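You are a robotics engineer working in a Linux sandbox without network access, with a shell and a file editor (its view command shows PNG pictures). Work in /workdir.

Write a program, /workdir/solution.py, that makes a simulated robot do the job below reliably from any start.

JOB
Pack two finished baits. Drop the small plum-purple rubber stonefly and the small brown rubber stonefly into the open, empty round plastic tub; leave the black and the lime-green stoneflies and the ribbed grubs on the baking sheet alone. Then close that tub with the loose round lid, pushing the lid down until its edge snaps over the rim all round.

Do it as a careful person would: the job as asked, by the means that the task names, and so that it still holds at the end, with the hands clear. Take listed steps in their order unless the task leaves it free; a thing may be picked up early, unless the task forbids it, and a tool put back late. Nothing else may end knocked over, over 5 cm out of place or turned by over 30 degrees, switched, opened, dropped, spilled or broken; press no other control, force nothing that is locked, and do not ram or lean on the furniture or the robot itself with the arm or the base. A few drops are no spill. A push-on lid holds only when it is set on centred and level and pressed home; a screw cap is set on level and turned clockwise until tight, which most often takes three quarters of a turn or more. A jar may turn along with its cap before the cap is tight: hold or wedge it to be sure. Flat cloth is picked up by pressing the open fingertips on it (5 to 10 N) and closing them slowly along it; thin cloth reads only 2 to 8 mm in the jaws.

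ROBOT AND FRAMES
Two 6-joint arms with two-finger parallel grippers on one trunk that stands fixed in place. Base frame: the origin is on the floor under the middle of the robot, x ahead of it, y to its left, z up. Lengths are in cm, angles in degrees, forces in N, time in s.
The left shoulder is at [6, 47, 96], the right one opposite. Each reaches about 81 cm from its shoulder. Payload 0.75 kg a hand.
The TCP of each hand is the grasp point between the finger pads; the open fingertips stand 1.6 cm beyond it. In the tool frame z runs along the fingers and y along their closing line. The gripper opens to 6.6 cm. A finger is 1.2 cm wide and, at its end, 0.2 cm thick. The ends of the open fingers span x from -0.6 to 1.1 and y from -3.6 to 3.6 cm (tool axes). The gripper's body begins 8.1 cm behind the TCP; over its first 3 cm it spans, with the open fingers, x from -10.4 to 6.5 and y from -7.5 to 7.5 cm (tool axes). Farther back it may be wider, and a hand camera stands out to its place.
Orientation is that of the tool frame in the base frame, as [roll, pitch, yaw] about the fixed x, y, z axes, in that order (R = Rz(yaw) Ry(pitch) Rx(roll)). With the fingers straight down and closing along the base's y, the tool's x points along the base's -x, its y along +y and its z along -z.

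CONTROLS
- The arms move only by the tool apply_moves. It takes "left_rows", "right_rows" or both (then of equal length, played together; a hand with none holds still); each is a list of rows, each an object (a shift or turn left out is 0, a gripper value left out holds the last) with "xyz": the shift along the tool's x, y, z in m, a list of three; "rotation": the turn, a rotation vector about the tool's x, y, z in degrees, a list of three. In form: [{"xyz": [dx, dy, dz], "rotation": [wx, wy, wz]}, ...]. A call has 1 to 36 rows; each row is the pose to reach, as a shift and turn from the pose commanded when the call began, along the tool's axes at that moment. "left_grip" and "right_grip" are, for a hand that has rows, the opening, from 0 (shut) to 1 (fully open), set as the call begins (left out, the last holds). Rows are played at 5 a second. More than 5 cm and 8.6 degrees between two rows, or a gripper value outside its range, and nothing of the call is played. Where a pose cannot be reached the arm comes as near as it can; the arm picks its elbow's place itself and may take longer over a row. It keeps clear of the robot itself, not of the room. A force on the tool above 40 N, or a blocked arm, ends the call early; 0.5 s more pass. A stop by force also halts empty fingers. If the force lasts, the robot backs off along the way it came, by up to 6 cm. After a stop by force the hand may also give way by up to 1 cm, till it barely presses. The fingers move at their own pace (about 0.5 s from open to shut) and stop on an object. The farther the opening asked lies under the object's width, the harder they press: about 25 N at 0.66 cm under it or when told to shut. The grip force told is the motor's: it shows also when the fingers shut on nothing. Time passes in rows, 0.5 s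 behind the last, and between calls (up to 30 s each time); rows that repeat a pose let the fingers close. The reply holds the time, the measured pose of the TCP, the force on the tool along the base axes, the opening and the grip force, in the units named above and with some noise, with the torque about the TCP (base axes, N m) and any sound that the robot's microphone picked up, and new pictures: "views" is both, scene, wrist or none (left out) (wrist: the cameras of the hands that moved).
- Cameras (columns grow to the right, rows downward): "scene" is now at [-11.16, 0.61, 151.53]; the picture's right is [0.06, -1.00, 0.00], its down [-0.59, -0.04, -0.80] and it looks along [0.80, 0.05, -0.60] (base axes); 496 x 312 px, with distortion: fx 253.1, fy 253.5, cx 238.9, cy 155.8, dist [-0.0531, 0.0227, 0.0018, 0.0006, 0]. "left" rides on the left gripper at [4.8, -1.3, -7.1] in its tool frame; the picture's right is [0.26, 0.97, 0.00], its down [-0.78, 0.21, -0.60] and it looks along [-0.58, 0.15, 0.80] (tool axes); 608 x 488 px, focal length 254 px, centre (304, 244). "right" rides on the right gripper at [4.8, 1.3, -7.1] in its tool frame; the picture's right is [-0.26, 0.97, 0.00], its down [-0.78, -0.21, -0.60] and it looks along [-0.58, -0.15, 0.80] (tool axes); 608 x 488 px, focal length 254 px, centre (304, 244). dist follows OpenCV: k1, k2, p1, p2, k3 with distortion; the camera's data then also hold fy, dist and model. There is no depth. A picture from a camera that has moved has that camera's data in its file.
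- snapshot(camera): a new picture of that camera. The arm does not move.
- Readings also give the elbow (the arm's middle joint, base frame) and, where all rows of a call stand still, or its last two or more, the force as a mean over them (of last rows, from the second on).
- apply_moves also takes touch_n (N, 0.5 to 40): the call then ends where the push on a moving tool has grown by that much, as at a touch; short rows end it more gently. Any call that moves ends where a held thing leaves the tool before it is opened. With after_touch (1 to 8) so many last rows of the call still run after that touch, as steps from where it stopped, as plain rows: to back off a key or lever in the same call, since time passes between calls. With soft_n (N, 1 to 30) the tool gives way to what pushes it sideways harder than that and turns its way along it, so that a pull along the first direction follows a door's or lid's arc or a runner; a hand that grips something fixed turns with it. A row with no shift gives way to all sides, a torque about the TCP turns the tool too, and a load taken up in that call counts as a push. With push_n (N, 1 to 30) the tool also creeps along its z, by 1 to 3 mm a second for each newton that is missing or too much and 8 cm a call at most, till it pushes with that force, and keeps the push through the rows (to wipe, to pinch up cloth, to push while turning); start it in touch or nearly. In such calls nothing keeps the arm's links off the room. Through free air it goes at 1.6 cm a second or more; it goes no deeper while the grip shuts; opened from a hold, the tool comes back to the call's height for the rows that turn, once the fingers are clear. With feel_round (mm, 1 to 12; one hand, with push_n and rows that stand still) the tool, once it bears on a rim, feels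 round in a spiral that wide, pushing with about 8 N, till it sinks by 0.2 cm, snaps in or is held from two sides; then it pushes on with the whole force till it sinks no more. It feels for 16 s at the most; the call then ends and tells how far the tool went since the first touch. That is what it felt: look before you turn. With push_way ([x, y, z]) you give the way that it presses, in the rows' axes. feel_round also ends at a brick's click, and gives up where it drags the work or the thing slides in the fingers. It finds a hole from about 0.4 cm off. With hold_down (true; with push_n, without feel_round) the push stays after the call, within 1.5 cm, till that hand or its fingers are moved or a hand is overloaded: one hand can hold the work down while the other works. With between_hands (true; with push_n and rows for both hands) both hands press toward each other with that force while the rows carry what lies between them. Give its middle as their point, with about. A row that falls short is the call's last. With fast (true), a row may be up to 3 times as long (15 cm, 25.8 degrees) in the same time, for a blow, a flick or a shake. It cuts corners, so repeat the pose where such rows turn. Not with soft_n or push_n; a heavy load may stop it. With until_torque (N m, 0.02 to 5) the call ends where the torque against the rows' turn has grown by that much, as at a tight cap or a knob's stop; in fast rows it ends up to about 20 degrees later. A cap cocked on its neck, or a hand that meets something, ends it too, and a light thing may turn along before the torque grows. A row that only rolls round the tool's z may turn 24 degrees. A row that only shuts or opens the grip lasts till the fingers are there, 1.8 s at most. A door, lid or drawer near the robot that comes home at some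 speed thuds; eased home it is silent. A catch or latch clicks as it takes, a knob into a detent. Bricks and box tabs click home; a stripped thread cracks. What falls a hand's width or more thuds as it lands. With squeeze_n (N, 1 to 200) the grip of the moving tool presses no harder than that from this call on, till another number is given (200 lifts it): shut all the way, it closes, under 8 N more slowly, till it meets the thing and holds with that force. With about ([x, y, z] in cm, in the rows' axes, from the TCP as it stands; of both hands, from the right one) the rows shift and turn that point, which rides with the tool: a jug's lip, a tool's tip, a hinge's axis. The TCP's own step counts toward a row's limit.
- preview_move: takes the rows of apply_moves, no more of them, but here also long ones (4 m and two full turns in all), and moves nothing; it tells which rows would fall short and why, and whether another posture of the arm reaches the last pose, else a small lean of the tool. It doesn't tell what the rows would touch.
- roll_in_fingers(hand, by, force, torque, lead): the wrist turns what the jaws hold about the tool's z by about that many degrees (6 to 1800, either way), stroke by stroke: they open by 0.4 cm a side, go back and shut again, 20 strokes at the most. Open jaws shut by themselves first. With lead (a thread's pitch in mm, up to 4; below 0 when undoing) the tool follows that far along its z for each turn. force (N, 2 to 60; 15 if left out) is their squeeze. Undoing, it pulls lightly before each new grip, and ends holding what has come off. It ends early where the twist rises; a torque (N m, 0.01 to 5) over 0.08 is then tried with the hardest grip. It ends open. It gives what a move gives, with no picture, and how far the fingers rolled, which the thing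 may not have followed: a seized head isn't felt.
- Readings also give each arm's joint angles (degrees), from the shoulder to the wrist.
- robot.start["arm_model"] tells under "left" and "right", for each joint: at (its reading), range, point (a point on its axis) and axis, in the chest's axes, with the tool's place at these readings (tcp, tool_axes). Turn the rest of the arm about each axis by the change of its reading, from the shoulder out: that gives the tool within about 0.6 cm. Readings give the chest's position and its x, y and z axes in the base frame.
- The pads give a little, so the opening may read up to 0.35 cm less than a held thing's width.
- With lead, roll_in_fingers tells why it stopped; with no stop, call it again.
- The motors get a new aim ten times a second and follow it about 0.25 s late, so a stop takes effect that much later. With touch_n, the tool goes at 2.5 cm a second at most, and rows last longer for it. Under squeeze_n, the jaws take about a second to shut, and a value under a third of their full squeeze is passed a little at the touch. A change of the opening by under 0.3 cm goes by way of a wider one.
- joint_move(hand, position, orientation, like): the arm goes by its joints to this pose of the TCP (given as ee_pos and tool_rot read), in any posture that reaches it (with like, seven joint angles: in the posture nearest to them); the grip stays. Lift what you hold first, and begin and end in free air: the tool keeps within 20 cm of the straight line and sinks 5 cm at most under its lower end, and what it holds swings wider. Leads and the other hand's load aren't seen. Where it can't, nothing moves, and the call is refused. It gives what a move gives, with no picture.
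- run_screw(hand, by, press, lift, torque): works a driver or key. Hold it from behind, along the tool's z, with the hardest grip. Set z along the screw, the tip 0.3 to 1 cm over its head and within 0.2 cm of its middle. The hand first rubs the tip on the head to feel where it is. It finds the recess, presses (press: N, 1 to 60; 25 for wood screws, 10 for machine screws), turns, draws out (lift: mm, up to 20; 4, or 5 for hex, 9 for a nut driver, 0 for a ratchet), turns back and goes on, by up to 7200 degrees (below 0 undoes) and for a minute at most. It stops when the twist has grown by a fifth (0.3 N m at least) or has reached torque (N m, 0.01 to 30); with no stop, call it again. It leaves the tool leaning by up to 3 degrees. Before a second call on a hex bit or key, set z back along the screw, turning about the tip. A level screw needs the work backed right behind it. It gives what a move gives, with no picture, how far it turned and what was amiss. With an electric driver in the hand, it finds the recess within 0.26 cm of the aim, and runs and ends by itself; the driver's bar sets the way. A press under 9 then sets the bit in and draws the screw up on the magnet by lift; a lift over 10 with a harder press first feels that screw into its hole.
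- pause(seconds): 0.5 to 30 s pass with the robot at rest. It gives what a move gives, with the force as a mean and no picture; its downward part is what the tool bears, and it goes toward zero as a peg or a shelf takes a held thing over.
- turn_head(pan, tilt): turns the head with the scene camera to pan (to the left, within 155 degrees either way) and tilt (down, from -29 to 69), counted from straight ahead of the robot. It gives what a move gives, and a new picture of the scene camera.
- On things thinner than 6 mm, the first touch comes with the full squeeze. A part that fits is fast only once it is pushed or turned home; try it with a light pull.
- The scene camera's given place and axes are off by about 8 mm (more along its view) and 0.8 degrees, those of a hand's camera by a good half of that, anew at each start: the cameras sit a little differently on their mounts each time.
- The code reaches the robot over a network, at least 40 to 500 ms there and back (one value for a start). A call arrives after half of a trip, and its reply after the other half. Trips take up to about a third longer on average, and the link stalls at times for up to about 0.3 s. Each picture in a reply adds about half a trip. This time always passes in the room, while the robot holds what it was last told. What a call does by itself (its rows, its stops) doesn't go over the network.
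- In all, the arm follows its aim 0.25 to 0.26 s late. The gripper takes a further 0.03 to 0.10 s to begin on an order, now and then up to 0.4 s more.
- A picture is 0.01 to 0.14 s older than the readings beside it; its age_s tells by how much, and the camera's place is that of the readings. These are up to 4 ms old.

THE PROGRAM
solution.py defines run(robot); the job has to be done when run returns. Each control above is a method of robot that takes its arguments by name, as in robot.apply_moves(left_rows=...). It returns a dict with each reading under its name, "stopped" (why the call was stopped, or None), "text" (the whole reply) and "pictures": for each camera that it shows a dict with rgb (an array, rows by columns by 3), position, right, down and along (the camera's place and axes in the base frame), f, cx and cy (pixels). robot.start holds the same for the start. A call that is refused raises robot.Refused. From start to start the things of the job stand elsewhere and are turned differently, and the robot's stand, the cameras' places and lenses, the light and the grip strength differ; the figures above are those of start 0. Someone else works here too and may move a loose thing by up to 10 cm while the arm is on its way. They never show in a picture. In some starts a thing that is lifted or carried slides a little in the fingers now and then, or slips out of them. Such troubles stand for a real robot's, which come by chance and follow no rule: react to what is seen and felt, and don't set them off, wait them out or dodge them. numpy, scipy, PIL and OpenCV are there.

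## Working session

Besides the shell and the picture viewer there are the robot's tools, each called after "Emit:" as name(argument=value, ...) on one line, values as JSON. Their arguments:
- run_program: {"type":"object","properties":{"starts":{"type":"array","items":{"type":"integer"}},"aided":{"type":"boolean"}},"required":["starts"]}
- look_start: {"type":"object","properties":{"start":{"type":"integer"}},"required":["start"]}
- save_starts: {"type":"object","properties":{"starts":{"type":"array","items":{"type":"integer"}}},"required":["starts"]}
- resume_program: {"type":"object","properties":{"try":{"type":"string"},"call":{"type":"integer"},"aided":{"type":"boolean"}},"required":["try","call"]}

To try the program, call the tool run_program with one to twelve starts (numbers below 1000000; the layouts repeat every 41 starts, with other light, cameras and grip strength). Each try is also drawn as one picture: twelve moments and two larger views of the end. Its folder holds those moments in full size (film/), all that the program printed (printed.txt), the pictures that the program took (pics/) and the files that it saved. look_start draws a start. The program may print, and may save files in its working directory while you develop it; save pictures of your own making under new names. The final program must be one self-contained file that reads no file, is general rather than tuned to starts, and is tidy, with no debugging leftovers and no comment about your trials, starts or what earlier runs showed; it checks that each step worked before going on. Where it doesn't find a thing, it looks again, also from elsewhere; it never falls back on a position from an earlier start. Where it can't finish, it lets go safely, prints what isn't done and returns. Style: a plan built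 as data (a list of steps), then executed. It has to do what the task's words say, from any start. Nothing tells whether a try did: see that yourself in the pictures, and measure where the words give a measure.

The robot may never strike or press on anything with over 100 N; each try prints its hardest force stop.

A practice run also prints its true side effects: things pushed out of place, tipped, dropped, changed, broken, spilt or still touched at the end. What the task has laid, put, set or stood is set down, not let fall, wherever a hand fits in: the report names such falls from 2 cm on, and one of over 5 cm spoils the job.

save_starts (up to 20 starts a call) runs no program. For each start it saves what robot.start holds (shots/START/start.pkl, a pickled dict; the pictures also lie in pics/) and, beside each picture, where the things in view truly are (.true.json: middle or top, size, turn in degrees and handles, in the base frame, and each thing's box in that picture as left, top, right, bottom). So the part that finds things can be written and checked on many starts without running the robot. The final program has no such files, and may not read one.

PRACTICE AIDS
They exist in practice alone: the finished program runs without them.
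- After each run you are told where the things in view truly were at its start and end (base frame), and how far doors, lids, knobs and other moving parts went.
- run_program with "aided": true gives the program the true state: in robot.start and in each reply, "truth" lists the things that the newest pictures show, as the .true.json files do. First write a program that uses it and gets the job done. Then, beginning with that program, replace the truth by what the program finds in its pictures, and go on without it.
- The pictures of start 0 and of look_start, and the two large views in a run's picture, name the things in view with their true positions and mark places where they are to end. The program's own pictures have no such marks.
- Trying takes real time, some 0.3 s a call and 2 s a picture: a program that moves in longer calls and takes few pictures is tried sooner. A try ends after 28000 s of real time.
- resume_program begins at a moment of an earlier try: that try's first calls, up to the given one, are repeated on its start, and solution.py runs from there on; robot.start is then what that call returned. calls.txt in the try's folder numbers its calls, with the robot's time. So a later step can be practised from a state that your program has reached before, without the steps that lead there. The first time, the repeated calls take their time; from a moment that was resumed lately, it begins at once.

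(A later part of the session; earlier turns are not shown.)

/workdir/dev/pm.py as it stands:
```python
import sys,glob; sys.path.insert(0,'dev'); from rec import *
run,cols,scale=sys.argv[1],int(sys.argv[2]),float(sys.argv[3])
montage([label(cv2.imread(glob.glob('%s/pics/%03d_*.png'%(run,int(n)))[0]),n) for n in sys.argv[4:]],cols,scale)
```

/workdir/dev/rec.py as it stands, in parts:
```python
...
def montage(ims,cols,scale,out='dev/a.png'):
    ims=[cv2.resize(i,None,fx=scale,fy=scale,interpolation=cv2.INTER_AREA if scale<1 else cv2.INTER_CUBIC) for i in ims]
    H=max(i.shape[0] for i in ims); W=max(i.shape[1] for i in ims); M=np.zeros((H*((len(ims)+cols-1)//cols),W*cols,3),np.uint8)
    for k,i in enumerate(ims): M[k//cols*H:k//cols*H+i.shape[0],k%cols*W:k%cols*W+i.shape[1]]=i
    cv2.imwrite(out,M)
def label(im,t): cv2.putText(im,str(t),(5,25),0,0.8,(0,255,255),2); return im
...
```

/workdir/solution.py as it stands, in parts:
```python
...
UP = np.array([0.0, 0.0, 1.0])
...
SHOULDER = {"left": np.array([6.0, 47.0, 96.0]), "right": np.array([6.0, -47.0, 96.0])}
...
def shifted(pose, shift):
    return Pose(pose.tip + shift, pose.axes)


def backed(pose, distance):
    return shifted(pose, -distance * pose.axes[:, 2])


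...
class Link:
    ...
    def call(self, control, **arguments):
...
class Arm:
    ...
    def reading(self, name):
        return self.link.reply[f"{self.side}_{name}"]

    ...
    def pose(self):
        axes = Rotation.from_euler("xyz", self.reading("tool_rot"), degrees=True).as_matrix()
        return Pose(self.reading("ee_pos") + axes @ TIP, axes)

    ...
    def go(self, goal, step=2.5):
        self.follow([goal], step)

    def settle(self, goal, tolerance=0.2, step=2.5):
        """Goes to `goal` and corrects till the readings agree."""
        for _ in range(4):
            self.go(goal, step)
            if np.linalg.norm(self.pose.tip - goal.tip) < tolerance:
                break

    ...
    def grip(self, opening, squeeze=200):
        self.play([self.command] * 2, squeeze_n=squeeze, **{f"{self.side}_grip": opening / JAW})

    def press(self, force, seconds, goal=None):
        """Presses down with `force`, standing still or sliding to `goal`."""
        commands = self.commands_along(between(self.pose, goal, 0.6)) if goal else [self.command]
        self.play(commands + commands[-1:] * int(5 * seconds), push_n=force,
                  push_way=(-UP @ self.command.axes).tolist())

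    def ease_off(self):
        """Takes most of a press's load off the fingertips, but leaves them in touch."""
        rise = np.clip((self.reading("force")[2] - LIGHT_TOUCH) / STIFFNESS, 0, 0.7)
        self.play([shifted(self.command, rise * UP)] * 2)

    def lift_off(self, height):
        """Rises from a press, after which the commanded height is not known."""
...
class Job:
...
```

Emit:
run_program(starts=[2009,2010,2011,2012,2013,2014,2015,2016,2017,2018,2019,2020])

```text
start 2009: the program ran to its end; ended at 254 s after 143 calls; force stops 0; side effects: none; picture: runs/104_start2009/film.png
truly, at the start (base frame, cm): plum stonefly middle [54.7, 14.6, 94.3], turned 140.0 degrees; bait tub middle [46.1, 1.4, 97.0], turned 109.0 degrees; brown stonefly middle [36.6, 15.2, 94.3], turned 14.0 degrees; jug cap middle [67.1, 20.4, 101.2], turned -45.0 degrees; tub lid middle [69.4, 19.5, 99.9], turned -45.0 degrees
truly, at the end (base frame, cm): bait tub middle [46.1, 3.3, 97.0], turned 105.0 degrees
truly, parts that move: hook drawer slides from 0 (shut) to 300 (open) mm: 0 at the start, 0 to 0 on the way, 0 at the end; tool drawer slides from 0 (shut) to 300 (open) mm: 0 at the start, 0 to 0 on the way, 0 at the end
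done

start 2010: the program ran to its end; ended at 223 s after 131 calls; force stops 0; side effects: none; picture: runs/104_start2010/film.png
truly, at the start (base frame, cm): plum stonefly middle [48.0, 14.9, 94.3], turned 144.0 degrees; bait tub middle [32.2, 14.1, 97.0], turned 81.0 degrees; brown stonefly middle [45.3, 20.6, 94.3], turned -118.0 degrees; tool drawer middle [43.6, -32.4, 83.5], slid to 0.0 (shut 0.0, open 30.0); jug cap middle [61.9, 17.0, 101.2], turned -90.0 degrees; tub lid middle [42.0, -5.0, 94.6], turned -90.0 degrees; tub lid middle [62.9, 14.7, 99.9], turned -90.0 degrees; hook drawer middle [43.6, 10.4, 83.5], slid to 0.0 (shut 0.0, open 30.0); plastisol puck middle [62.9, 14.7, 96.7], turned -90.0 degrees; bait tub middle [62.9, 14.7, 97.4], turned -90.0 degrees; chartreuse bottle cap middle [56.0, -82.0, 108.0], turned -90.0 degrees
truly, at the end (base frame, cm): bait tub middle [30.9, 14.3, 97.0], turned 84.0 degrees; tub lid middle [30.9, 14.3, 99.6], turned -81.0 degrees; tool drawer middle [43.6, -32.4, 83.5], slid to 0.0 (shut 0.0, open 30.0); chartreuse bottle cap middle [56.0, -82.0, 108.0], turned -90.0 degrees
truly, parts that move: tool drawer slides from 0 (shut) to 300 (open) mm: 0 at the start, 0 to 0 on the way, 0 at the end; hook drawer slides from 0 (shut) to 300 (open) mm: 0 at the start, 0 to 0 on the way, 0 at the end
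done

start 2011: the program ran to its end; ended at 302 s after 141 calls; force stops 0; side effects: none; picture: runs/104_start2011/film.png
truly, at the start (base frame, cm): plum stonefly middle [52.5, 27.0, 94.3], turned 27.0 degrees; bait tub middle [43.7, 7.9, 97.0], turned 99.0 degrees; brown stonefly middle [42.5, 29.9, 94.3], turned -133.0 degrees; tool drawer middle [48.6, -37.4, 83.5], slid to 0.0 (shut 0.0, open 30.0)
truly, at the end (base frame, cm): bait tub middle [42.8, 8.1, 97.0], turned 101.0 degrees; tool drawer middle [48.6, -37.4, 83.5], slid to 0.0 (shut 0.0, open 30.0); tub lid middle [42.8, 8.1, 99.6], turned -81.0 degrees
truly, parts that move: tool drawer slides from 0 (shut) to 300 (open) mm: 0 at the start, 0 to 0 on the way, 0 at the end; hook drawer slides from 0 (shut) to 300 (open) mm: 0 at the start, 0 to 0 on the way, 0 at the end
done

start 2012: the program ran to its end; ended at 223 s after 131 calls; force stops 0; side effects: none; picture: runs/104_start2012/film.png
truly, at the start (base frame, cm): plum stonefly middle [48.1, 26.9, 94.3], turned -166.0 degrees; bait tub middle [39.8, 8.6, 97.0], turned 74.0 degrees; brown stonefly middle [28.1, 22.2, 94.3], turned 136.0 degrees; tool drawer middle [43.6, -32.4, 83.5], slid to 0.0 (shut 0.0, open 30.0); jug cap middle [61.9, 17.0, 101.2], turned -90.0 degrees; tub lid middle [62.9, 14.7, 99.9], turned -90.0 degrees; plastisol puck middle [62.9, 14.7, 96.7], turned -90.0 degrees; bait tub middle [62.9, 14.7, 97.4], turned -90.0 degrees; hook drawer middle [43.6, 10.4, 83.5], slid to 0.0 (shut 0.0, open 30.0); tub lid middle [42.0, -5.0, 94.6], turned -90.0 degrees; chartreuse bottle cap middle [56.0, -82.0, 108.0], turned -90.0 degrees
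truly, at the end (base frame, cm): bait tub middle [38.1, 9.0, 97.0], turned 77.0 degrees; tool drawer middle [43.6, -32.4, 83.5], slid to 0.0 (shut 0.0, open 30.0); tub lid middle [38.1, 9.0, 99.6], turned -76.0 degrees; chartreuse bottle cap middle [56.0, -82.0, 108.0], turned -90.0 degrees
truly, parts that move: tool drawer slides from 0 (shut) to 300 (open) mm: 0 at the start, 0 to 0 on the way, 0 at the end; hook drawer slides from 0 (shut) to 300 (open) mm: 0 at the start, 0 to 0 on the way, 0 at the end
done

start 2013: the program ran to its end; ended at 255 s after 130 calls; force stops 0; side effects: none; picture: runs/104_start2013/film.png
truly, at the start (base frame, cm): plum stonefly middle [49.6, 15.2, 94.3], turned 85.0 degrees; bait tub middle [33.8, 14.1, 97.0], turned 176.0 degrees; brown stonefly middle [30.9, 28.4, 94.3], turned -129.0 degrees; tool drawer middle [43.6, -32.4, 83.5], slid to 0.0 (shut 0.0, open 30.0); jug cap middle [61.9, 17.0, 101.2], turned -90.0 degrees; tub lid middle [62.9, 14.7, 99.9], turned -90.0 degrees; hook drawer middle [43.6, 10.4, 83.5], slid to 0.0 (shut 0.0, open 30.0); plastisol puck middle [62.9, 14.7, 96.7], turned -90.0 degrees; bait tub middle [62.9, 14.7, 97.4], turned -90.0 degrees; chartreuse bottle cap middle [56.0, -82.0, 108.0], turned -90.0 degrees; tub lid middle [42.0, -5.0, 94.6], turned -90.0 degrees
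truly, at the end (base frame, cm): bait tub middle [32.7, 14.6, 97.0], turned 175.0 degrees; tub lid middle [32.7, 14.6, 99.6], turned -86.0 degrees; tool drawer middle [43.6, -32.4, 83.5], slid to 0.0 (shut 0.0, open 30.0); chartreuse bottle cap middle [56.0, -82.0, 108.0], turned -90.0 degrees
truly, parts that move: tool drawer slides from 0 (shut) to 300 (open) mm: 0 at the start, 0 to 0 on the way, 0 at the end; hook drawer slides from 0 (shut) to 300 (open) mm: 0 at the start, 0 to 0 on the way, 0 at the end
done

start 2014: the program ran to its end; ended at 260 s after 132 calls; force stops 0; side effects: none; picture: runs/104_start2014/film.png
truly, at the start (base frame, cm): plum stonefly middle [41.5, 26.0, 94.3], turned 174.0 degrees; bait tub middle [37.1, 4.8, 97.0], turned -169.0 degrees; brown stonefly middle [46.3, 28.4, 94.3], turned -71.0 degrees; tool drawer middle [43.6, -37.4, 83.5], slid to 0.0 (shut 0.0, open 30.0); jug cap middle [61.9, 12.0, 101.2], turned -90.0 degrees; tub lid middle [62.9, 9.7, 99.9], turned -90.0 degrees; hook drawer middle [43.6, 5.4, 83.5], slid to 0.0 (shut 0.0, open 30.0); tub lid middle [42.0, -10.0, 94.6], turned -90.0 degrees; plastisol puck middle [62.9, 9.7, 96.7], turned -90.0 degrees; bait tub middle [62.9, 9.7, 97.4], turned -90.0 degrees
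truly, at the end (base frame, cm): bait tub middle [36.1, 6.4, 97.0], turned -173.0 degrees; tool drawer middle [43.6, -37.4, 83.5], slid to 0.0 (shut 0.0, open 30.0); tub lid middle [36.1, 6.4, 99.6], turned -89.0 degrees
truly, parts that move: tool drawer slides from 0 (shut) to 300 (open) mm: 0 at the start, 0 to 0 on the way, 0 at the end; hook drawer slides from 0 (shut) to 300 (open) mm: 0 at the start, 0 to 0 on the way, 0 at the end
done

start 2015: the program ran to its end; ended at 240 s after 130 calls; force stops 0; side effects: none; picture: runs/104_start2015/film.png
truly, at the start (base frame, cm): plum stonefly middle [44.4, 24.1, 94.3], turned -50.0 degrees; bait tub middle [43.7, 8.8, 97.0], turned -90.0 degrees; brown stonefly middle [34.0, 28.6, 94.3], turned 35.0 degrees; tool drawer middle [43.6, -32.4, 83.5], slid to 0.0 (shut 0.0, open 30.0); jug cap middle [61.9, 17.0, 101.2], turned -90.0 degrees; tub lid middle [42.0, -5.0, 94.6], turned -90.0 degrees; hook drawer middle [43.6, 10.4, 83.5], slid to 0.0 (shut 0.0, open 30.0); tub lid middle [62.9, 14.7, 99.9], turned -90.0 degrees; plastisol puck middle [62.9, 14.7, 96.7], turned -90.0 degrees; bait tub middle [62.9, 14.7, 97.4], turned -90.0 degrees; chartreuse bottle cap middle [56.0, -82.0, 108.0], turned -90.0 degrees
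truly, at the end (base frame, cm): bait tub middle [42.2, 9.2, 97.0], turned -89.0 degrees; tool drawer middle [43.6, -32.4, 83.5], slid to 0.0 (shut 0.0, open 30.0); tub lid middle [42.2, 9.2, 99.6], turned -71.0 degrees; chartreuse bottle cap middle [56.0, -82.0, 108.0], turned -90.0 degrees
truly, parts that move: tool drawer slides from 0 (shut) to 300 (open) mm: 0 at the start, 0 to 0 on the way, 0 at the end; hook drawer slides from 0 (shut) to 300 (open) mm: 0 at the start, 0 to 0 on the way, 0 at the end
done

start 2016: the program ran to its end; ended at 385 s after 184 calls; force stops 0; side effects: none; picture: runs/104_start2016/film.png
truly, at the start (base frame, cm): plum stonefly middle [44.5, 4.1, 94.3], turned -81.0 degrees; bait tub middle [45.3, -7.5, 97.0], turned -44.0 degrees; tub lid middle [52.0, -25.0, 94.6], turned -90.0 degrees; hook drawer middle [53.6, -9.6, 83.5], slid to 0.0 (shut 0.0, open 30.0)
truly, at the end (base frame, cm): plum stonefly middle [44.0, -7.4, 94.7], turned -39.0 degrees; bait tub middle [43.6, -7.8, 97.0], turned -43.0 degrees; brown stonefly middle [44.5, -10.3, 94.7], turned 148.0 degrees; tool drawer middle [53.6, -52.4, 83.5], slid to 0.0 (shut 0.0, open 30.0); tub lid middle [43.6, -8.1, 99.6], turned -77.0 degrees
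truly, parts that move: hook drawer slides from 0 (shut) to 300 (open) mm: 0 at the start, 0 to 0 on the way, 0 at the end; tool drawer slides from 0 (shut) to 300 (open) mm: 0 at the start, 0 to 0 on the way, 0 at the end
pick up the brown stonefly: the left arm was stopped: stopped in row 3 (left hand): the held thing left the tool; the commanded pose is now the measured one
done

start 2017: the program ran to its end; ended at 417 s after 217 calls; force stops 0; side effects: none; picture: runs/104_start2017/film.png
truly, at the start (base frame, cm): plum stonefly middle [52.8, 20.7, 94.3], turned 42.0 degrees; bait tub middle [50.9, 1.5, 97.0], turned -153.0 degrees; brown stonefly middle [39.9, 12.0, 94.3], turned -160.0 degrees; tool drawer middle [53.6, -42.4, 83.5], slid to 0.0 (shut 0.0, open 30.0); tub lid middle [52.0, -15.0, 94.6], turned -90.0 degrees
truly, at the end (base frame, cm): plum stonefly middle [50.2, 1.0, 94.7], turned -47.0 degrees; bait tub middle [50.1, 1.5, 97.0], turned -152.0 degrees; tool drawer middle [53.6, -42.4, 83.5], slid to 0.0 (shut 0.0, open 30.0)
truly, parts that move: tool drawer slides from 0 (shut) to 300 (open) mm: 0 at the start, 0 to 0 on the way, 0 at the end; hook drawer slides from 0 (shut) to 300 (open) mm: 0 at the start, 0 to 0 on the way, 0 at the end
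level the lid: the lid's edge is not to be seen
press the lid home: the lid did not snap
level the lid: the lid's edge is not to be seen
done

start 2018: the program ran to its end; ended at 689 s after 307 calls; force stops 0; side effects: stonefly brown on the floor; stonefly brown was dropped, not set down; picture: runs/104_start2018/film.png
truly, at the start (base frame, cm): plum stonefly middle [52.5, 13.5, 94.3], turned -157.0 degrees; bait tub middle [41.6, 12.4, 97.0], turned 7.0 degrees; brown stonefly middle [32.0, 19.1, 94.3], turned 58.0 degrees; tool drawer middle [48.6, -37.4, 83.5], slid to 0.0 (shut 0.0, open 30.0); jug cap middle [66.9, 12.0, 101.2], turned -90.0 degrees; hook drawer middle [48.6, 5.4, 83.5], slid to 0.0 (shut 0.0, open 30.0); tub lid middle [47.0, -10.0, 94.6], turned -90.0 degrees
truly, at the end (base frame, cm): plum stonefly middle [42.3, 12.4, 94.7], turned -47.0 degrees; bait tub middle [41.6, 12.4, 97.0], turned 7.0 degrees; tool drawer middle [48.6, -37.4, 83.5], slid to 0.0 (shut 0.0, open 30.0)
truly, parts that move: tool drawer slides from 0 (shut) to 300 (open) mm: 0 at the start, 0 to 0 on the way, 0 at the end; hook drawer slides from 0 (shut) to 300 (open) mm: 0 at the start, 0 to 0 on the way, 0 at the end
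pick up the brown stonefly: the brown stonefly is not in the fingers
pick up the brown stonefly: the brown stonefly is not to be seen
pick up the brown stonefly: the brown stonefly is not to be seen
pick up the brown stonefly: the brown stonefly is not in the fingers
pick up the brown stonefly: the brown stonefly is not to be seen
pick up the brown stonefly: the brown stonefly is not to be seen
pick up the brown stonefly: the brown stonefly is not in the fingers
pick up the brown stonefly: the brown stonefly is not in the fingers
not done: pick up the brown stonefly, drop the brown stonefly, slide the lid near the edge, slide the lid over the edge, pinch the lid, hook the lid on the tub, let the lid down, look at the lid, level the lid, keep the tub in its place, press the lid home

start 2019: the program ran to its end; ended at 325 s after 142 calls; force stops 0; side effects: none; picture: runs/104_start2019/film.png
truly, at the start (base frame, cm): plum stonefly middle [41.2, 4.1, 94.3], turned -145.0 degrees; bait tub middle [47.8, -10.4, 97.0], turned -69.0 degrees; brown stonefly middle [37.2, 9.7, 94.3], turned -73.0 degrees; tub lid middle [47.0, -30.0, 94.6], turned -90.0 degrees; hook drawer middle [48.6, -14.6, 83.5], slid to 0.0 (shut 0.0, open 30.0); jug cap middle [66.9, -8.0, 101.2], turned -90.0 degrees
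truly, at the end (base frame, cm): plum stonefly middle [47.8, -9.2, 94.7], turned -139.0 degrees; bait tub middle [47.2, -10.6, 97.0], turned -68.0 degrees; brown stonefly middle [48.7, -9.4, 94.8], turned -139.0 degrees; tool drawer middle [48.6, -57.4, 83.5], slid to 0.0 (shut 0.0, open 30.0); tub lid middle [47.2, -10.6, 99.6], turned -89.0 degrees
truly, parts that move: hook drawer slides from 0 (shut) to 300 (open) mm: 0 at the start, 0 to 0 on the way, 0 at the end; tool drawer slides from 0 (shut) to 300 (open) mm: 0 at the start, 0 to 0 on the way, 0 at the end
done

start 2020: the program ran to its end; ended at 248 s after 130 calls; force stops 0; side effects: none; picture: runs/104_start2020/film.png
truly, at the start (base frame, cm): plum stonefly middle [48.7, 27.2, 94.3], turned 152.0 degrees; bait tub middle [37.2, 11.0, 97.0], turned 17.0 degrees; brown stonefly middle [28.8, 22.4, 94.3], turned -106.0 degrees; tool drawer middle [43.6, -32.4, 83.5], slid to 0.0 (shut 0.0, open 30.0); jug cap middle [61.9, 17.0, 101.2], turned -90.0 degrees; tub lid middle [42.0, -5.0, 94.6], turned -90.0 degrees; tub lid middle [62.9, 14.7, 99.9], turned -90.0 degrees; hook drawer middle [43.6, 10.4, 83.5], slid to 0.0 (shut 0.0, open 30.0); plastisol puck middle [62.9, 14.7, 96.7], turned -90.0 degrees; bait tub middle [62.9, 14.7, 97.4], turned -90.0 degrees; chartreuse bottle cap middle [56.0, -82.0, 108.0], turned -90.0 degrees
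truly, at the end (base frame, cm): bait tub middle [35.4, 12.0, 97.0], turned 18.0 degrees; tool drawer middle [43.6, -32.4, 83.5], slid to 0.0 (shut 0.0, open 30.0); tub lid middle [35.4, 12.0, 99.6], turned -81.0 degrees; chartreuse bottle cap middle [56.0, -82.0, 108.0], turned -90.0 degrees
truly, parts that move: tool drawer slides from 0 (shut) to 300 (open) mm: 0 at the start, 0 to 0 on the way, 0 at the end; hook drawer slides from 0 (shut) to 300 (open) mm: 0 at the start, 0 to 0 on the way, 0 at the end
done
```

```bash
cd /workdir; ls runs/104_start2018/pics | grep png | tr '\n' ' '; sed -n 30,75p runs/104_start2018/calls.txt | tr '\n' ';'; python3 dev/pm.py runs/104_start2018 4 0.75 $(ls runs/104_start2018/pics | grep '.png' | cut -c1-3 | awk '$1>=36' | head -12)
```

```text
000_left.png 000_right.png 000_scene.png 006_scene.png 009_left.png 011_left.png 014_left.png 017_left.png 020_left.png 036_left.png 049_left.png 059_left.png 062_left.png 064_left.png 068_left.png 081_scene.png 085_left.png 087_left.png 090_left.png 092_left.png 095_left.png 099_right.png 101_right.png 105_left.png 107_left.png 110_left.png 114_right.png 116_right.png 120_left.png 125_scene.png 127_left.png 129_left.png 132_left.png 134_left.png 136_left.png 140_right.png 144_left.png 146_left.png 148_left.png 152_right.png 154_right.png 156_right.png 160_left.png 162_scene.png 164_left.png 166_left.png 168_left.png 171_left.png 174_right.png 176_right.png 180_left.png 183_right.png 187_left.png 189_left.png 192_right.png 196_left.png 198_left.png 201_left.png 212_scene.png 215_left.png 217_left.png 219_left.png 221_left.png 224_left.png 226_left.png 229_right.png 233_left.png 235_left.png 238_right.png 240_right.png 244_left.png 246_left.png 248_scene.png 250_left.png 252_left.png 254_left.png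 256_left.png 258_left.png 260_left.png 264_right.png 266_right.png 269_left.png 271_left.png 275_right.png 278_left.png 280_left.png 282_scene.png 284_left.png 286_left.png 288_left.png 290_left.png 292_left.png 296_right.png 299_left.png 302_right.png 304_right.png 307_right.png 318_scene.png 320_left.png 322_left.png 326_right.png 330_left.png 333_right.png 335_right.png 337_right.png 340_right.png 30 50.6 s apply_moves;31 53.8 s apply_moves;32 54.9 s apply_moves;33 57.5 s apply_moves;34 58.8 s apply_moves;35 59.6 s apply_moves;36 60.5 s joint_move;37 62.6 s apply_moves;38 68.5 s apply_moves;39 68.6 s snapshot;40 70.7 s apply_moves;41 74.0 s apply_moves;42 75.2 s apply_moves;43 77.9 s apply_moves;44 79.8 s apply_moves;45 81.2 s apply_moves;46 82.5 s apply_moves;47 82.6 s snapshot;48 85.3 s apply_moves;49 85.4 s snapshot;50 90.0 s apply_moves;51 90.2 s snapshot;52 91.8 s apply_moves;53 93.8 s apply_moves;54 94.0 s snapshot;55 95.6 s apply_moves;56 98.9 s apply_moves;57 99.9 s apply_moves;58 103.0 s apply_moves;59 104.2 s apply_moves;60 106.8 s apply_moves;61 107.8 s joint_move;62 109.5 s apply_moves;63 114.9 s apply_moves;64 116.1 s turn_head;65 122.2 s apply_moves;66 123.5 s apply_moves;67 123.6 s snapshot;68 126.3 s apply_moves;69 126.4 s snapshot;70 129.5 s apply_moves;71 129.6 s snapshot;72 132.9 s apply_moves;73 133.1 s snapshot;74 136.7 s apply_moves;75 136.8 s snapshot;
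```

View /workdir/dev/a.png

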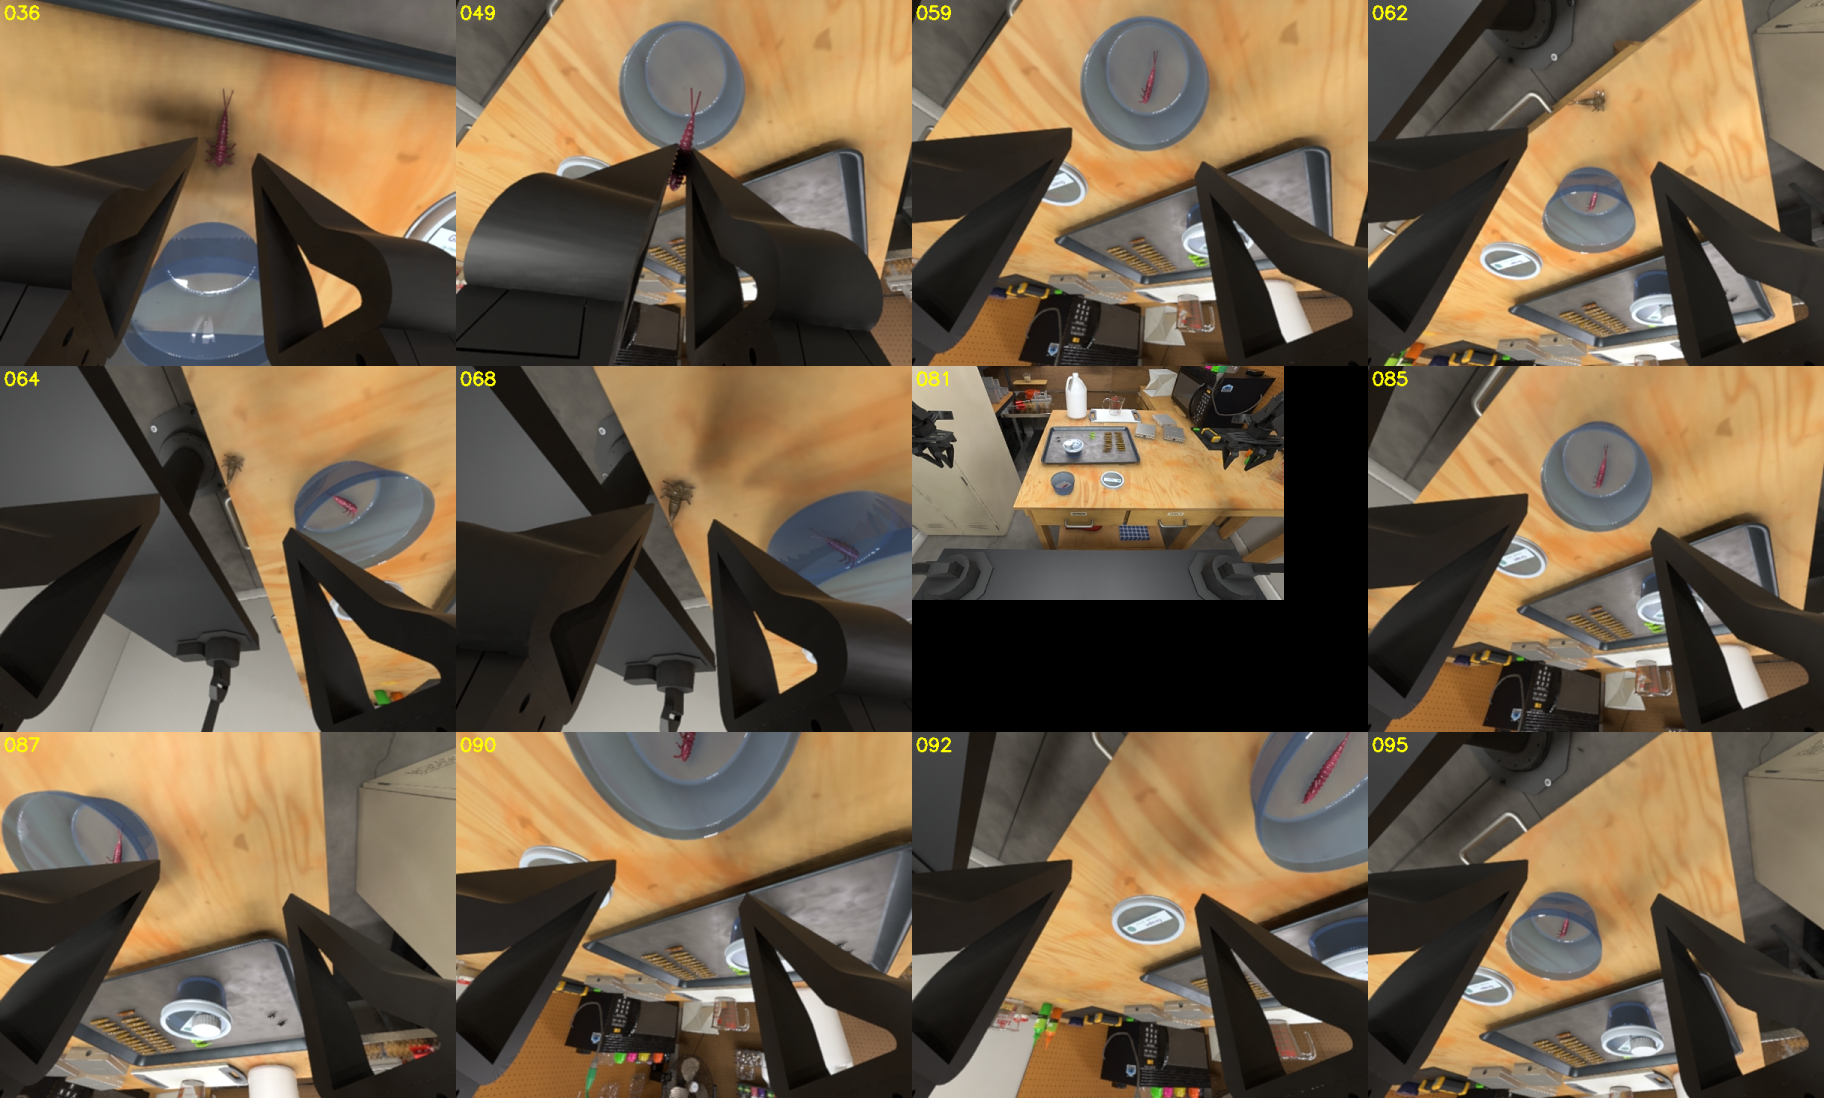

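View /workdir/runs/104_start2018/film.png

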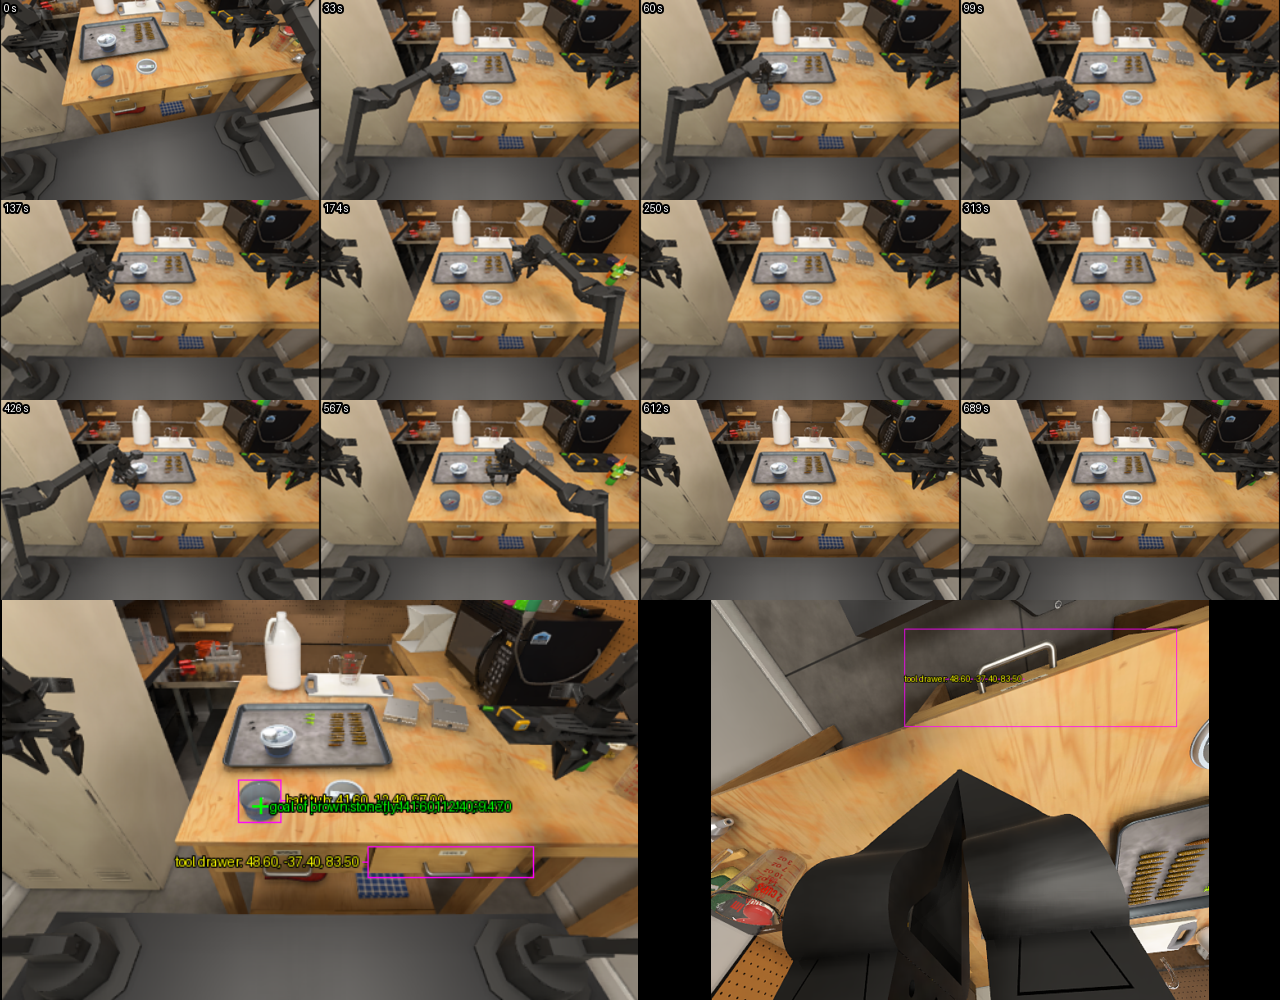

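```bash
cd /workdir && cp dev/final_v24.py solution.py && cat >> solution.py <<'E'


def run(robot):
    np.set_printoptions(precision=2, suppress=True)
    print([l for l in robot.start["text"].splitlines() if l.startswith(("left_", "heard", "stop"))])
    pics = {s: robot.snapshot(camera=s)["pictures"][s] for s in SHOULDER}
    robot.start["pictures"] = pics
    job = Job(robot)
    arm = job.arms[0]
    arm.command = arm.pose
    above = backed(arm.pose, 11)
    def show():
        r = job.link.call("snapshot", camera="left")
        print(arm.pose.tip, arm.opening, arm.reading("grasp_force"), [(t["centre"], t.get("yaw"), t.get("tilt")) for t in r["truth"] if "brown" in t["name"]], job.link.heard)
    show()
    try:
        arm.lift_off(2.0); show()
        arm.go(above); show()
    except Trouble as t:
        print(t); show()
E
```

```text
(no output)
```

Emit:
resume_program(try="104_start2018", call=58, aided=true)

```text
start 2018: the program ran to its end; ended at 109 s after 9 calls; force stops 0; side effects: stonefly brown on the floor; stonefly brown was dropped, not set down; picture: runs/105_start2018/film.png
truly, at the start (base frame, cm): plum stonefly middle [52.5, 13.5, 94.3], turned -157.0 degrees; bait tub middle [41.6, 12.4, 97.0], turned 7.0 degrees; brown stonefly middle [32.0, 19.1, 94.3], turned 58.0 degrees; tool drawer middle [48.6, -37.4, 83.5], slid to 0.0 (shut 0.0, open 30.0); jug cap middle [66.9, 12.0, 101.2], turned -90.0 degrees; hook drawer middle [48.6, 5.4, 83.5], slid to 0.0 (shut 0.0, open 30.0); tub lid middle [47.0, -10.0, 94.6], turned -90.0 degrees
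truly, at the end (base frame, cm): plum stonefly middle [42.3, 12.4, 94.7], turned -47.0 degrees; bait tub middle [41.6, 12.4, 97.0], turned 7.0 degrees; hook drawer middle [48.6, 5.4, 83.5], slid to 0.0 (shut 0.0, open 30.0); jug cap middle [66.9, 12.0, 101.2], turned -90.0 degrees; tub lid middle [47.0, -10.0, 94.6], turned -90.0 degrees; tub lid middle [67.9, 9.7, 99.9], turned -90.0 degrees; plastisol puck middle [67.9, 9.7, 96.7], turned -90.0 degrees; bait tub middle [67.9, 9.7, 97.4], turned -90.0 degrees; tool drawer middle [48.6, -37.4, 83.5], slid to 0.0 (shut 0.0, open 30.0)
truly, parts that move: tool drawer slides from 0 (shut) to 300 (open) mm: 0 at the start, 0 to 0 on the way, 0 at the end; hook drawer slides from 0 (shut) to 300 (open) mm: 0 at the start, 0 to 0 on the way, 0 at the end
['left_ee_pos: [32.71, 19.4, 95.66]', 'left_tool_rot: [179.9, 4.9, 60.0]', 'left_force: [-1.3, 0.3, 5.1]', 'left_mean force: [0.46, 0.24, 7.92]', 'left_ft_torque: [0.14, 0.23, -0.06]', 'left_opening: 0.01', 'left_grasp_force: 4.1', 'left_joint angles: [43.5, 6.8, 0.0, 101.7, 5.0, 70.3, -78.1]', 'left_elbow: [12.99, 40.49, 125.18]', 'heard: thud']
[32.84 19.63 94.03] 0.01 4.1 [([19.2, 19.0, 0.3], 36.0, 120)] 
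[32.62 19.83 95.6 ] 0.01 3.8 [([19.2, 19.0, 0.3], 36.0, 120)] 
[ 33.41  20.68 105.1 ] 0.01 3.9 [([19.2, 19.0, 0.3], 36.0, 120)]
```

```bash
cd /workdir && cp dev/final_v24.py solution.py; ls runs/105_start2018/pics; python3 dev/pm.py runs/105_start2018 3 1.0 $(ls runs/105_start2018/pics | grep 'left.png' | cut -c1-3 | tail -3)
```

```text
075_left.json
075_left.png
076_right.json
076_right.png
077_left.json
077_left.png
082_left.json
082_left.png
084_left.json
084_left.png
```

View /workdir/dev/a.png

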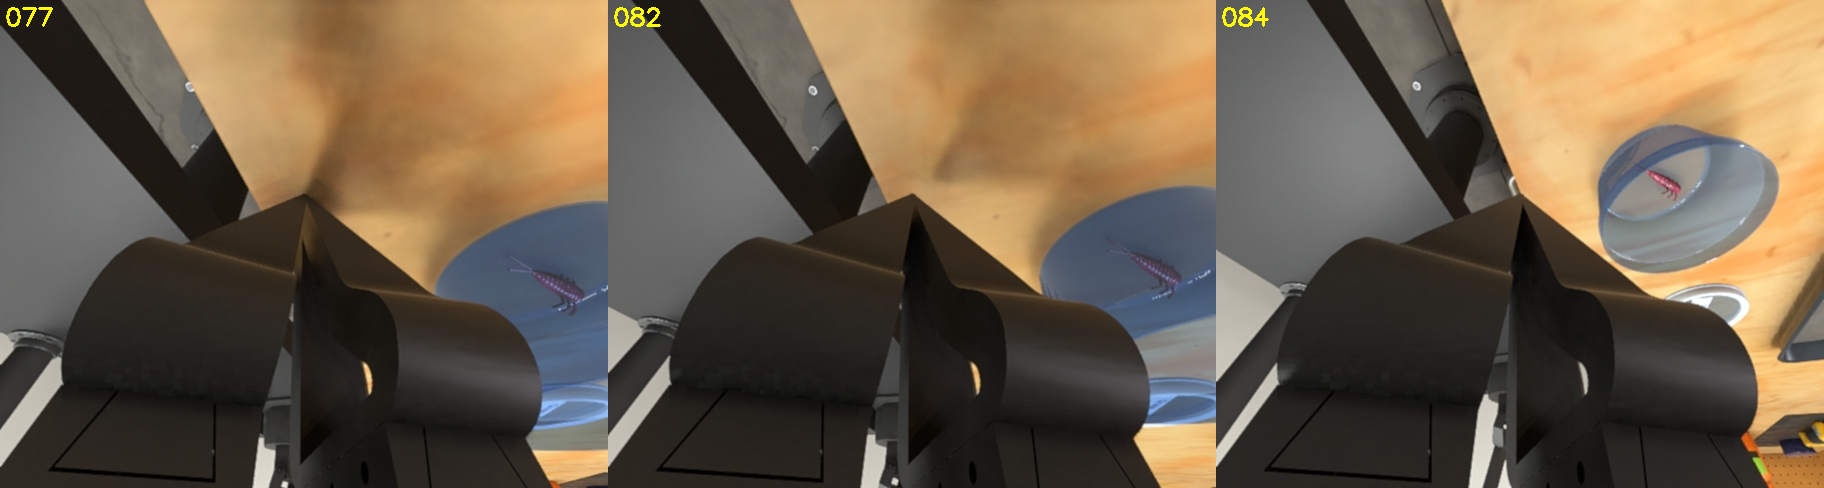

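```bash
cd /workdir && cp dev/final_v24.py solution.py && cat >> solution.py <<'E'


def run(robot):
    np.set_printoptions(precision=2, suppress=True)
    print([l for l in robot.start["text"].splitlines() if l.startswith(("left_", "heard", "stop"))])
    pics = {s: robot.snapshot(camera=s)["pictures"][s] for s in SHOULDER}
    robot.start["pictures"] = pics
    job = Job(robot)
    arm = job.arms[0]
    arm.command = arm.pose
    def show():
        r = job.link.call("snapshot", camera="left")
        print(arm.pose.tip, arm.opening, arm.reading("grasp_force"), arm.reading("force"), [(t["centre"], t.get("yaw"), t.get("tilt")) for t in r["truth"] if "brown" in t["name"]], job.link.heard)
    show()
    try:
        for o in (2.4, 1.9, 1.4, 0.95, 0.0):
            arm.grip(o, 7.5); show()
    except Trouble as t:
        print(t); show()
E
```

```text
(no output)
```

Emit:
resume_program(try="104_start2018", call=57, aided=true)

```text
start 2018: the program ran to its end; ended at 108 s after 13 calls; force stops 0; side effects: stonefly brown is still touched; picture: runs/106_start2018/film.png
truly, at the start (base frame, cm): plum stonefly middle [52.5, 13.5, 94.3], turned -157.0 degrees; bait tub middle [41.6, 12.4, 97.0], turned 7.0 degrees; brown stonefly middle [32.0, 19.1, 94.3], turned 58.0 degrees; tool drawer middle [48.6, -37.4, 83.5], slid to 0.0 (shut 0.0, open 30.0); jug cap middle [66.9, 12.0, 101.2], turned -90.0 degrees; hook drawer middle [48.6, 5.4, 83.5], slid to 0.0 (shut 0.0, open 30.0); tub lid middle [47.0, -10.0, 94.6], turned -90.0 degrees
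truly, at the end (base frame, cm): plum stonefly middle [42.3, 12.4, 94.7], turned -47.0 degrees; bait tub middle [41.6, 12.4, 97.0], turned 7.0 degrees; brown stonefly middle [32.2, 18.9, 94.4], turned 57.0 degrees; hook drawer middle [48.6, 5.4, 83.5], slid to 0.0 (shut 0.0, open 30.0); tub lid middle [47.0, -10.0, 94.6], turned -90.0 degrees; jug cap middle [66.9, 12.0, 101.2], turned -90.0 degrees; bait tub middle [67.9, 9.7, 97.4], turned -90.0 degrees; plastisol puck middle [67.9, 9.7, 96.7], turned -90.0 degrees; tub lid middle [67.9, 9.7, 99.9], turned -90.0 degrees; tool drawer middle [48.6, -37.4, 83.5], slid to 0.0 (shut 0.0, open 30.0)
truly, parts that move: tool drawer slides from 0 (shut) to 300 (open) mm: 0 at the start, 0 to 0 on the way, 0 at the end; hook drawer slides from 0 (shut) to 300 (open) mm: 0 at the start, 0 to 0 on the way, 0 at the end
['left_ee_pos: [32.83, 19.38, 95.68]', 'left_tool_rot: [179.8, 4.9, 59.9]', 'left_force: [-2.6, 1.7, 3.7]', 'left_ft_torque: [-0.16, -0.32, 0.02]', 'left_opening: 3.01', 'left_grasp_force: 0.1', 'left_joint angles: [43.4, 6.9, 0.0, 101.5, 5.0, 70.3, -78.4]', 'left_elbow: [12.63, 40.51, 125.1]']
[32.97 19.6  94.05] 3.01 0.1 [-2.6, 1.7, 3.7] [([32.0, 19.1, 94.3], 58.0, 0)] 
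[32.86 19.65 94.03] 2.43 0.6 [1.5, -1.3, 8.7] [([32.0, 19.1, 94.3], 58.0, 0)] 
[32.77 19.71 94.03] 1.99 3.0 [3.5, -2.2, 13.6] [([32.0, 19.1, 94.3], 58.0, 0)] 
[32.81 19.67 94.03] 1.47 0.7 [1.1, 0.0, 10.1] [([32.2, 18.9, 94.3], 46.0, 0)] 
[32.71 19.75 94.03] 1.09 2.9 [0.6, -0.3, 12.1] [([32.0, 19.0, 94.3], 56.0, 0)] 
[32.72 19.74 94.03] 0.74 6.0 [1.6, -0.3, 10.0] [([32.2, 18.9, 94.4], 57.0, 6)]
```

```bash
cd /workdir && cp dev/final_v24.py solution.py; cat > dev/pc.py <<'E'
import sys,glob; sys.path.insert(0,'dev'); from rec import *
fs=sys.argv[2:]
montage([label(cv2.resize(cv2.imread(f)[90:290,180:420],None,fx=2,fy=2,interpolation=cv2.INTER_CUBIC),f.split('start')[-1].replace('pics/','')[:-4]) for f in fs],int(sys.argv[1]),1.0)
E
python3 dev/pc.py 4 runs/104_start2018/pics/068_left.png $(ls runs/106_start2018/pics/*left.png | tail -6)
```

```text
(no output)
```

View /workdir/dev/a.png

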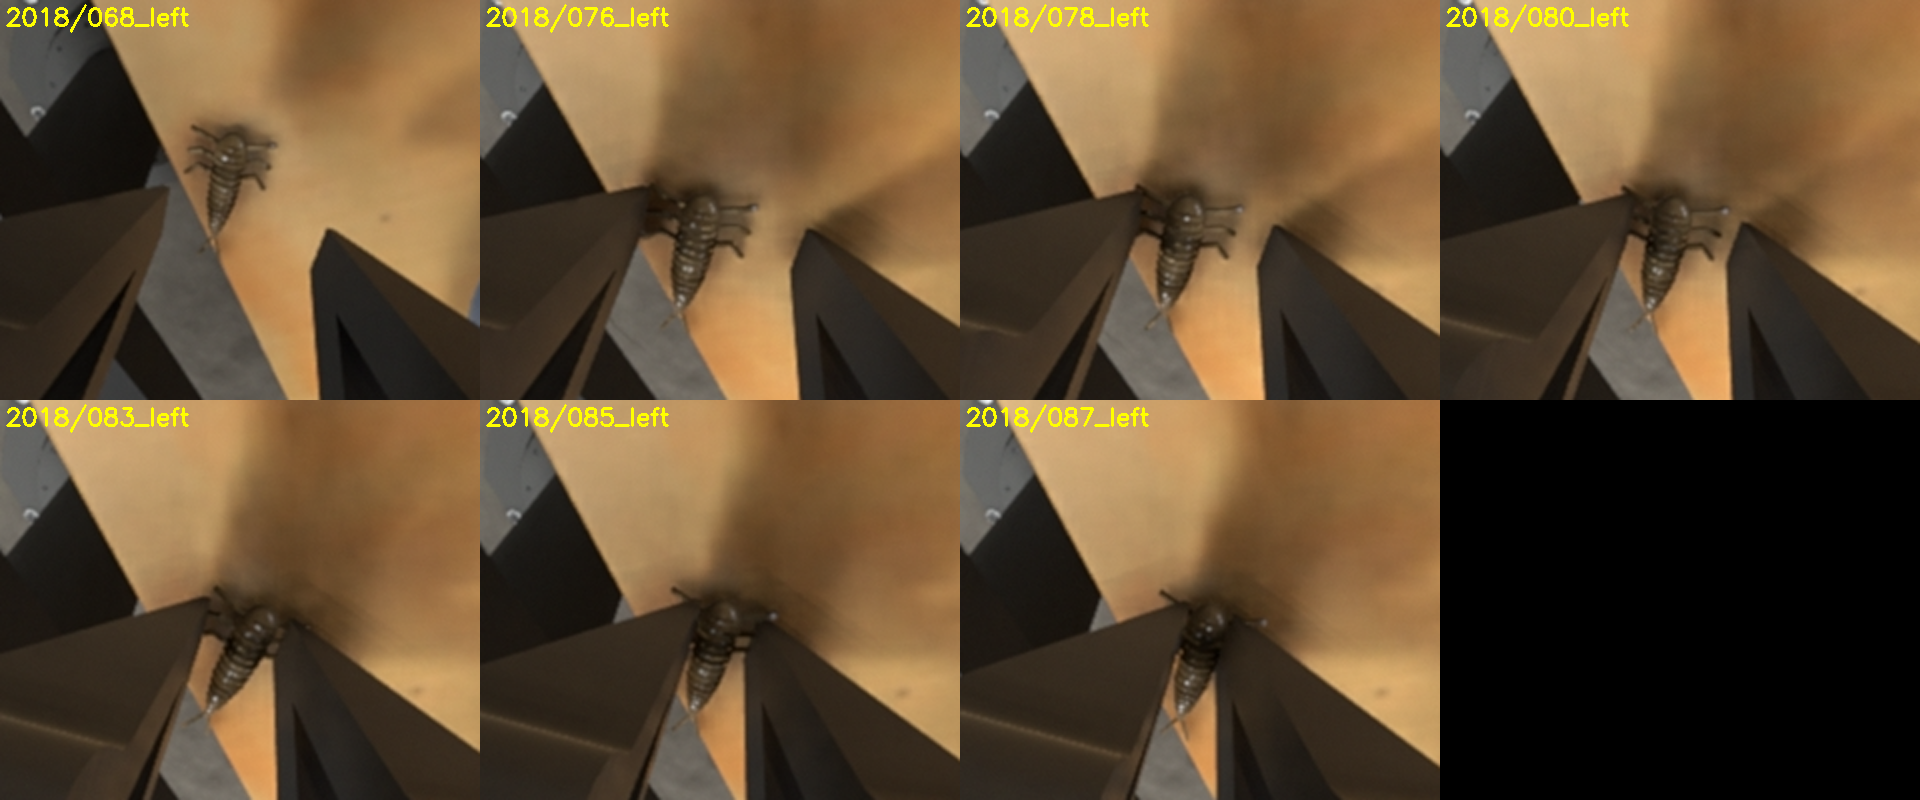

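```bash
cd /workdir && cp dev/final_v24.py solution.py && cat >> solution.py <<'E'


def run(robot):
    np.set_printoptions(precision=2, suppress=True)
    pics = {s: robot.snapshot(camera=s)["pictures"][s] for s in SHOULDER}
    robot.start["pictures"] = pics
    job = Job(robot)
    arm = job.arms[0]
    arm.command = arm.pose
    home = arm.pose
    def show(tag):
        r = job.link.call("snapshot", camera="left")
        print(tag, arm.pose.tip, arm.opening, [(t["centre"], t.get("yaw"), t.get("tilt")) for t in r["truth"] if "brown" in t["name"]], job.link.heard)
    for steps in [(2.0, 1.4, 0.95, 0.0)] * 4 + [(0.0,)] * 4:
        try:
            for o in steps:
                arm.grip(o, 7.5)
            show(steps)
            if arm.opening < 0.15: break
            arm.grip(1.4, 7.5)
            arm.lift_off(1.5)
            arm.grip(3.0)
            arm.settle(shifted(home, 1.2 * UP), 0.15)
            arm.press(6, 2.4)
            arm.ease_off()
            print("   down at", arm.pose.tip)
        except Trouble as t:
            print(t)
E
```

```text
(no output)
```

Emit:
resume_program(try="104_start2018", call=57, aided=true)

```text
start 2018: the program ran to its end; ended at 126 s after 20 calls; force stops 0; side effects: none; picture: runs/107_start2018/film.png
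truly, at the start (base frame, cm): plum stonefly middle [52.5, 13.5, 94.3], turned -157.0 degrees; bait tub middle [41.6, 12.4, 97.0], turned 7.0 degrees; brown stonefly middle [32.0, 19.1, 94.3], turned 58.0 degrees; tool drawer middle [48.6, -37.4, 83.5], slid to 0.0 (shut 0.0, open 30.0); jug cap middle [66.9, 12.0, 101.2], turned -90.0 degrees; hook drawer middle [48.6, 5.4, 83.5], slid to 0.0 (shut 0.0, open 30.0); tub lid middle [47.0, -10.0, 94.6], turned -90.0 degrees
truly, at the end (base frame, cm): plum stonefly middle [42.3, 12.4, 94.7], turned -47.0 degrees; bait tub middle [41.6, 12.4, 97.0], turned 7.0 degrees; brown stonefly middle [31.5, 17.7, 94.3], turned 43.0 degrees; hook drawer middle [48.6, 5.4, 83.5], slid to 0.0 (shut 0.0, open 30.0); tub lid middle [47.0, -10.0, 94.6], turned -90.0 degrees; jug cap middle [66.9, 12.0, 101.2], turned -90.0 degrees; bait tub middle [67.9, 9.7, 97.4], turned -90.0 degrees; plastisol puck middle [67.9, 9.7, 96.7], turned -90.0 degrees; tub lid middle [67.9, 9.7, 99.9], turned -90.0 degrees; tool drawer middle [48.6, -37.4, 83.5], slid to 0.0 (shut 0.0, open 30.0)
truly, parts that move: tool drawer slides from 0 (shut) to 300 (open) mm: 0 at the start, 0 to 0 on the way, 0 at the end; hook drawer slides from 0 (shut) to 300 (open) mm: 0 at the start, 0 to 0 on the way, 0 at the end
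(2.0, 1.4, 0.95, 0.0) [32.75 19.66 94.02] 0.71 [([31.7, 18.1, 94.4], 57.0, 1)] 
   down at [33.01 19.71 94.08]
(2.0, 1.4, 0.95, 0.0) [33.03 19.68 94.02] 0.0 []
```

```bash
cd /workdir && cp dev/final_v24.py solution.py; python3 dev/pm.py runs/104_start2017 6 0.52 $(ls runs/104_start2017/pics | grep '.png' | cut -c1-3 | tail -24)
```

```text
(no output)
```

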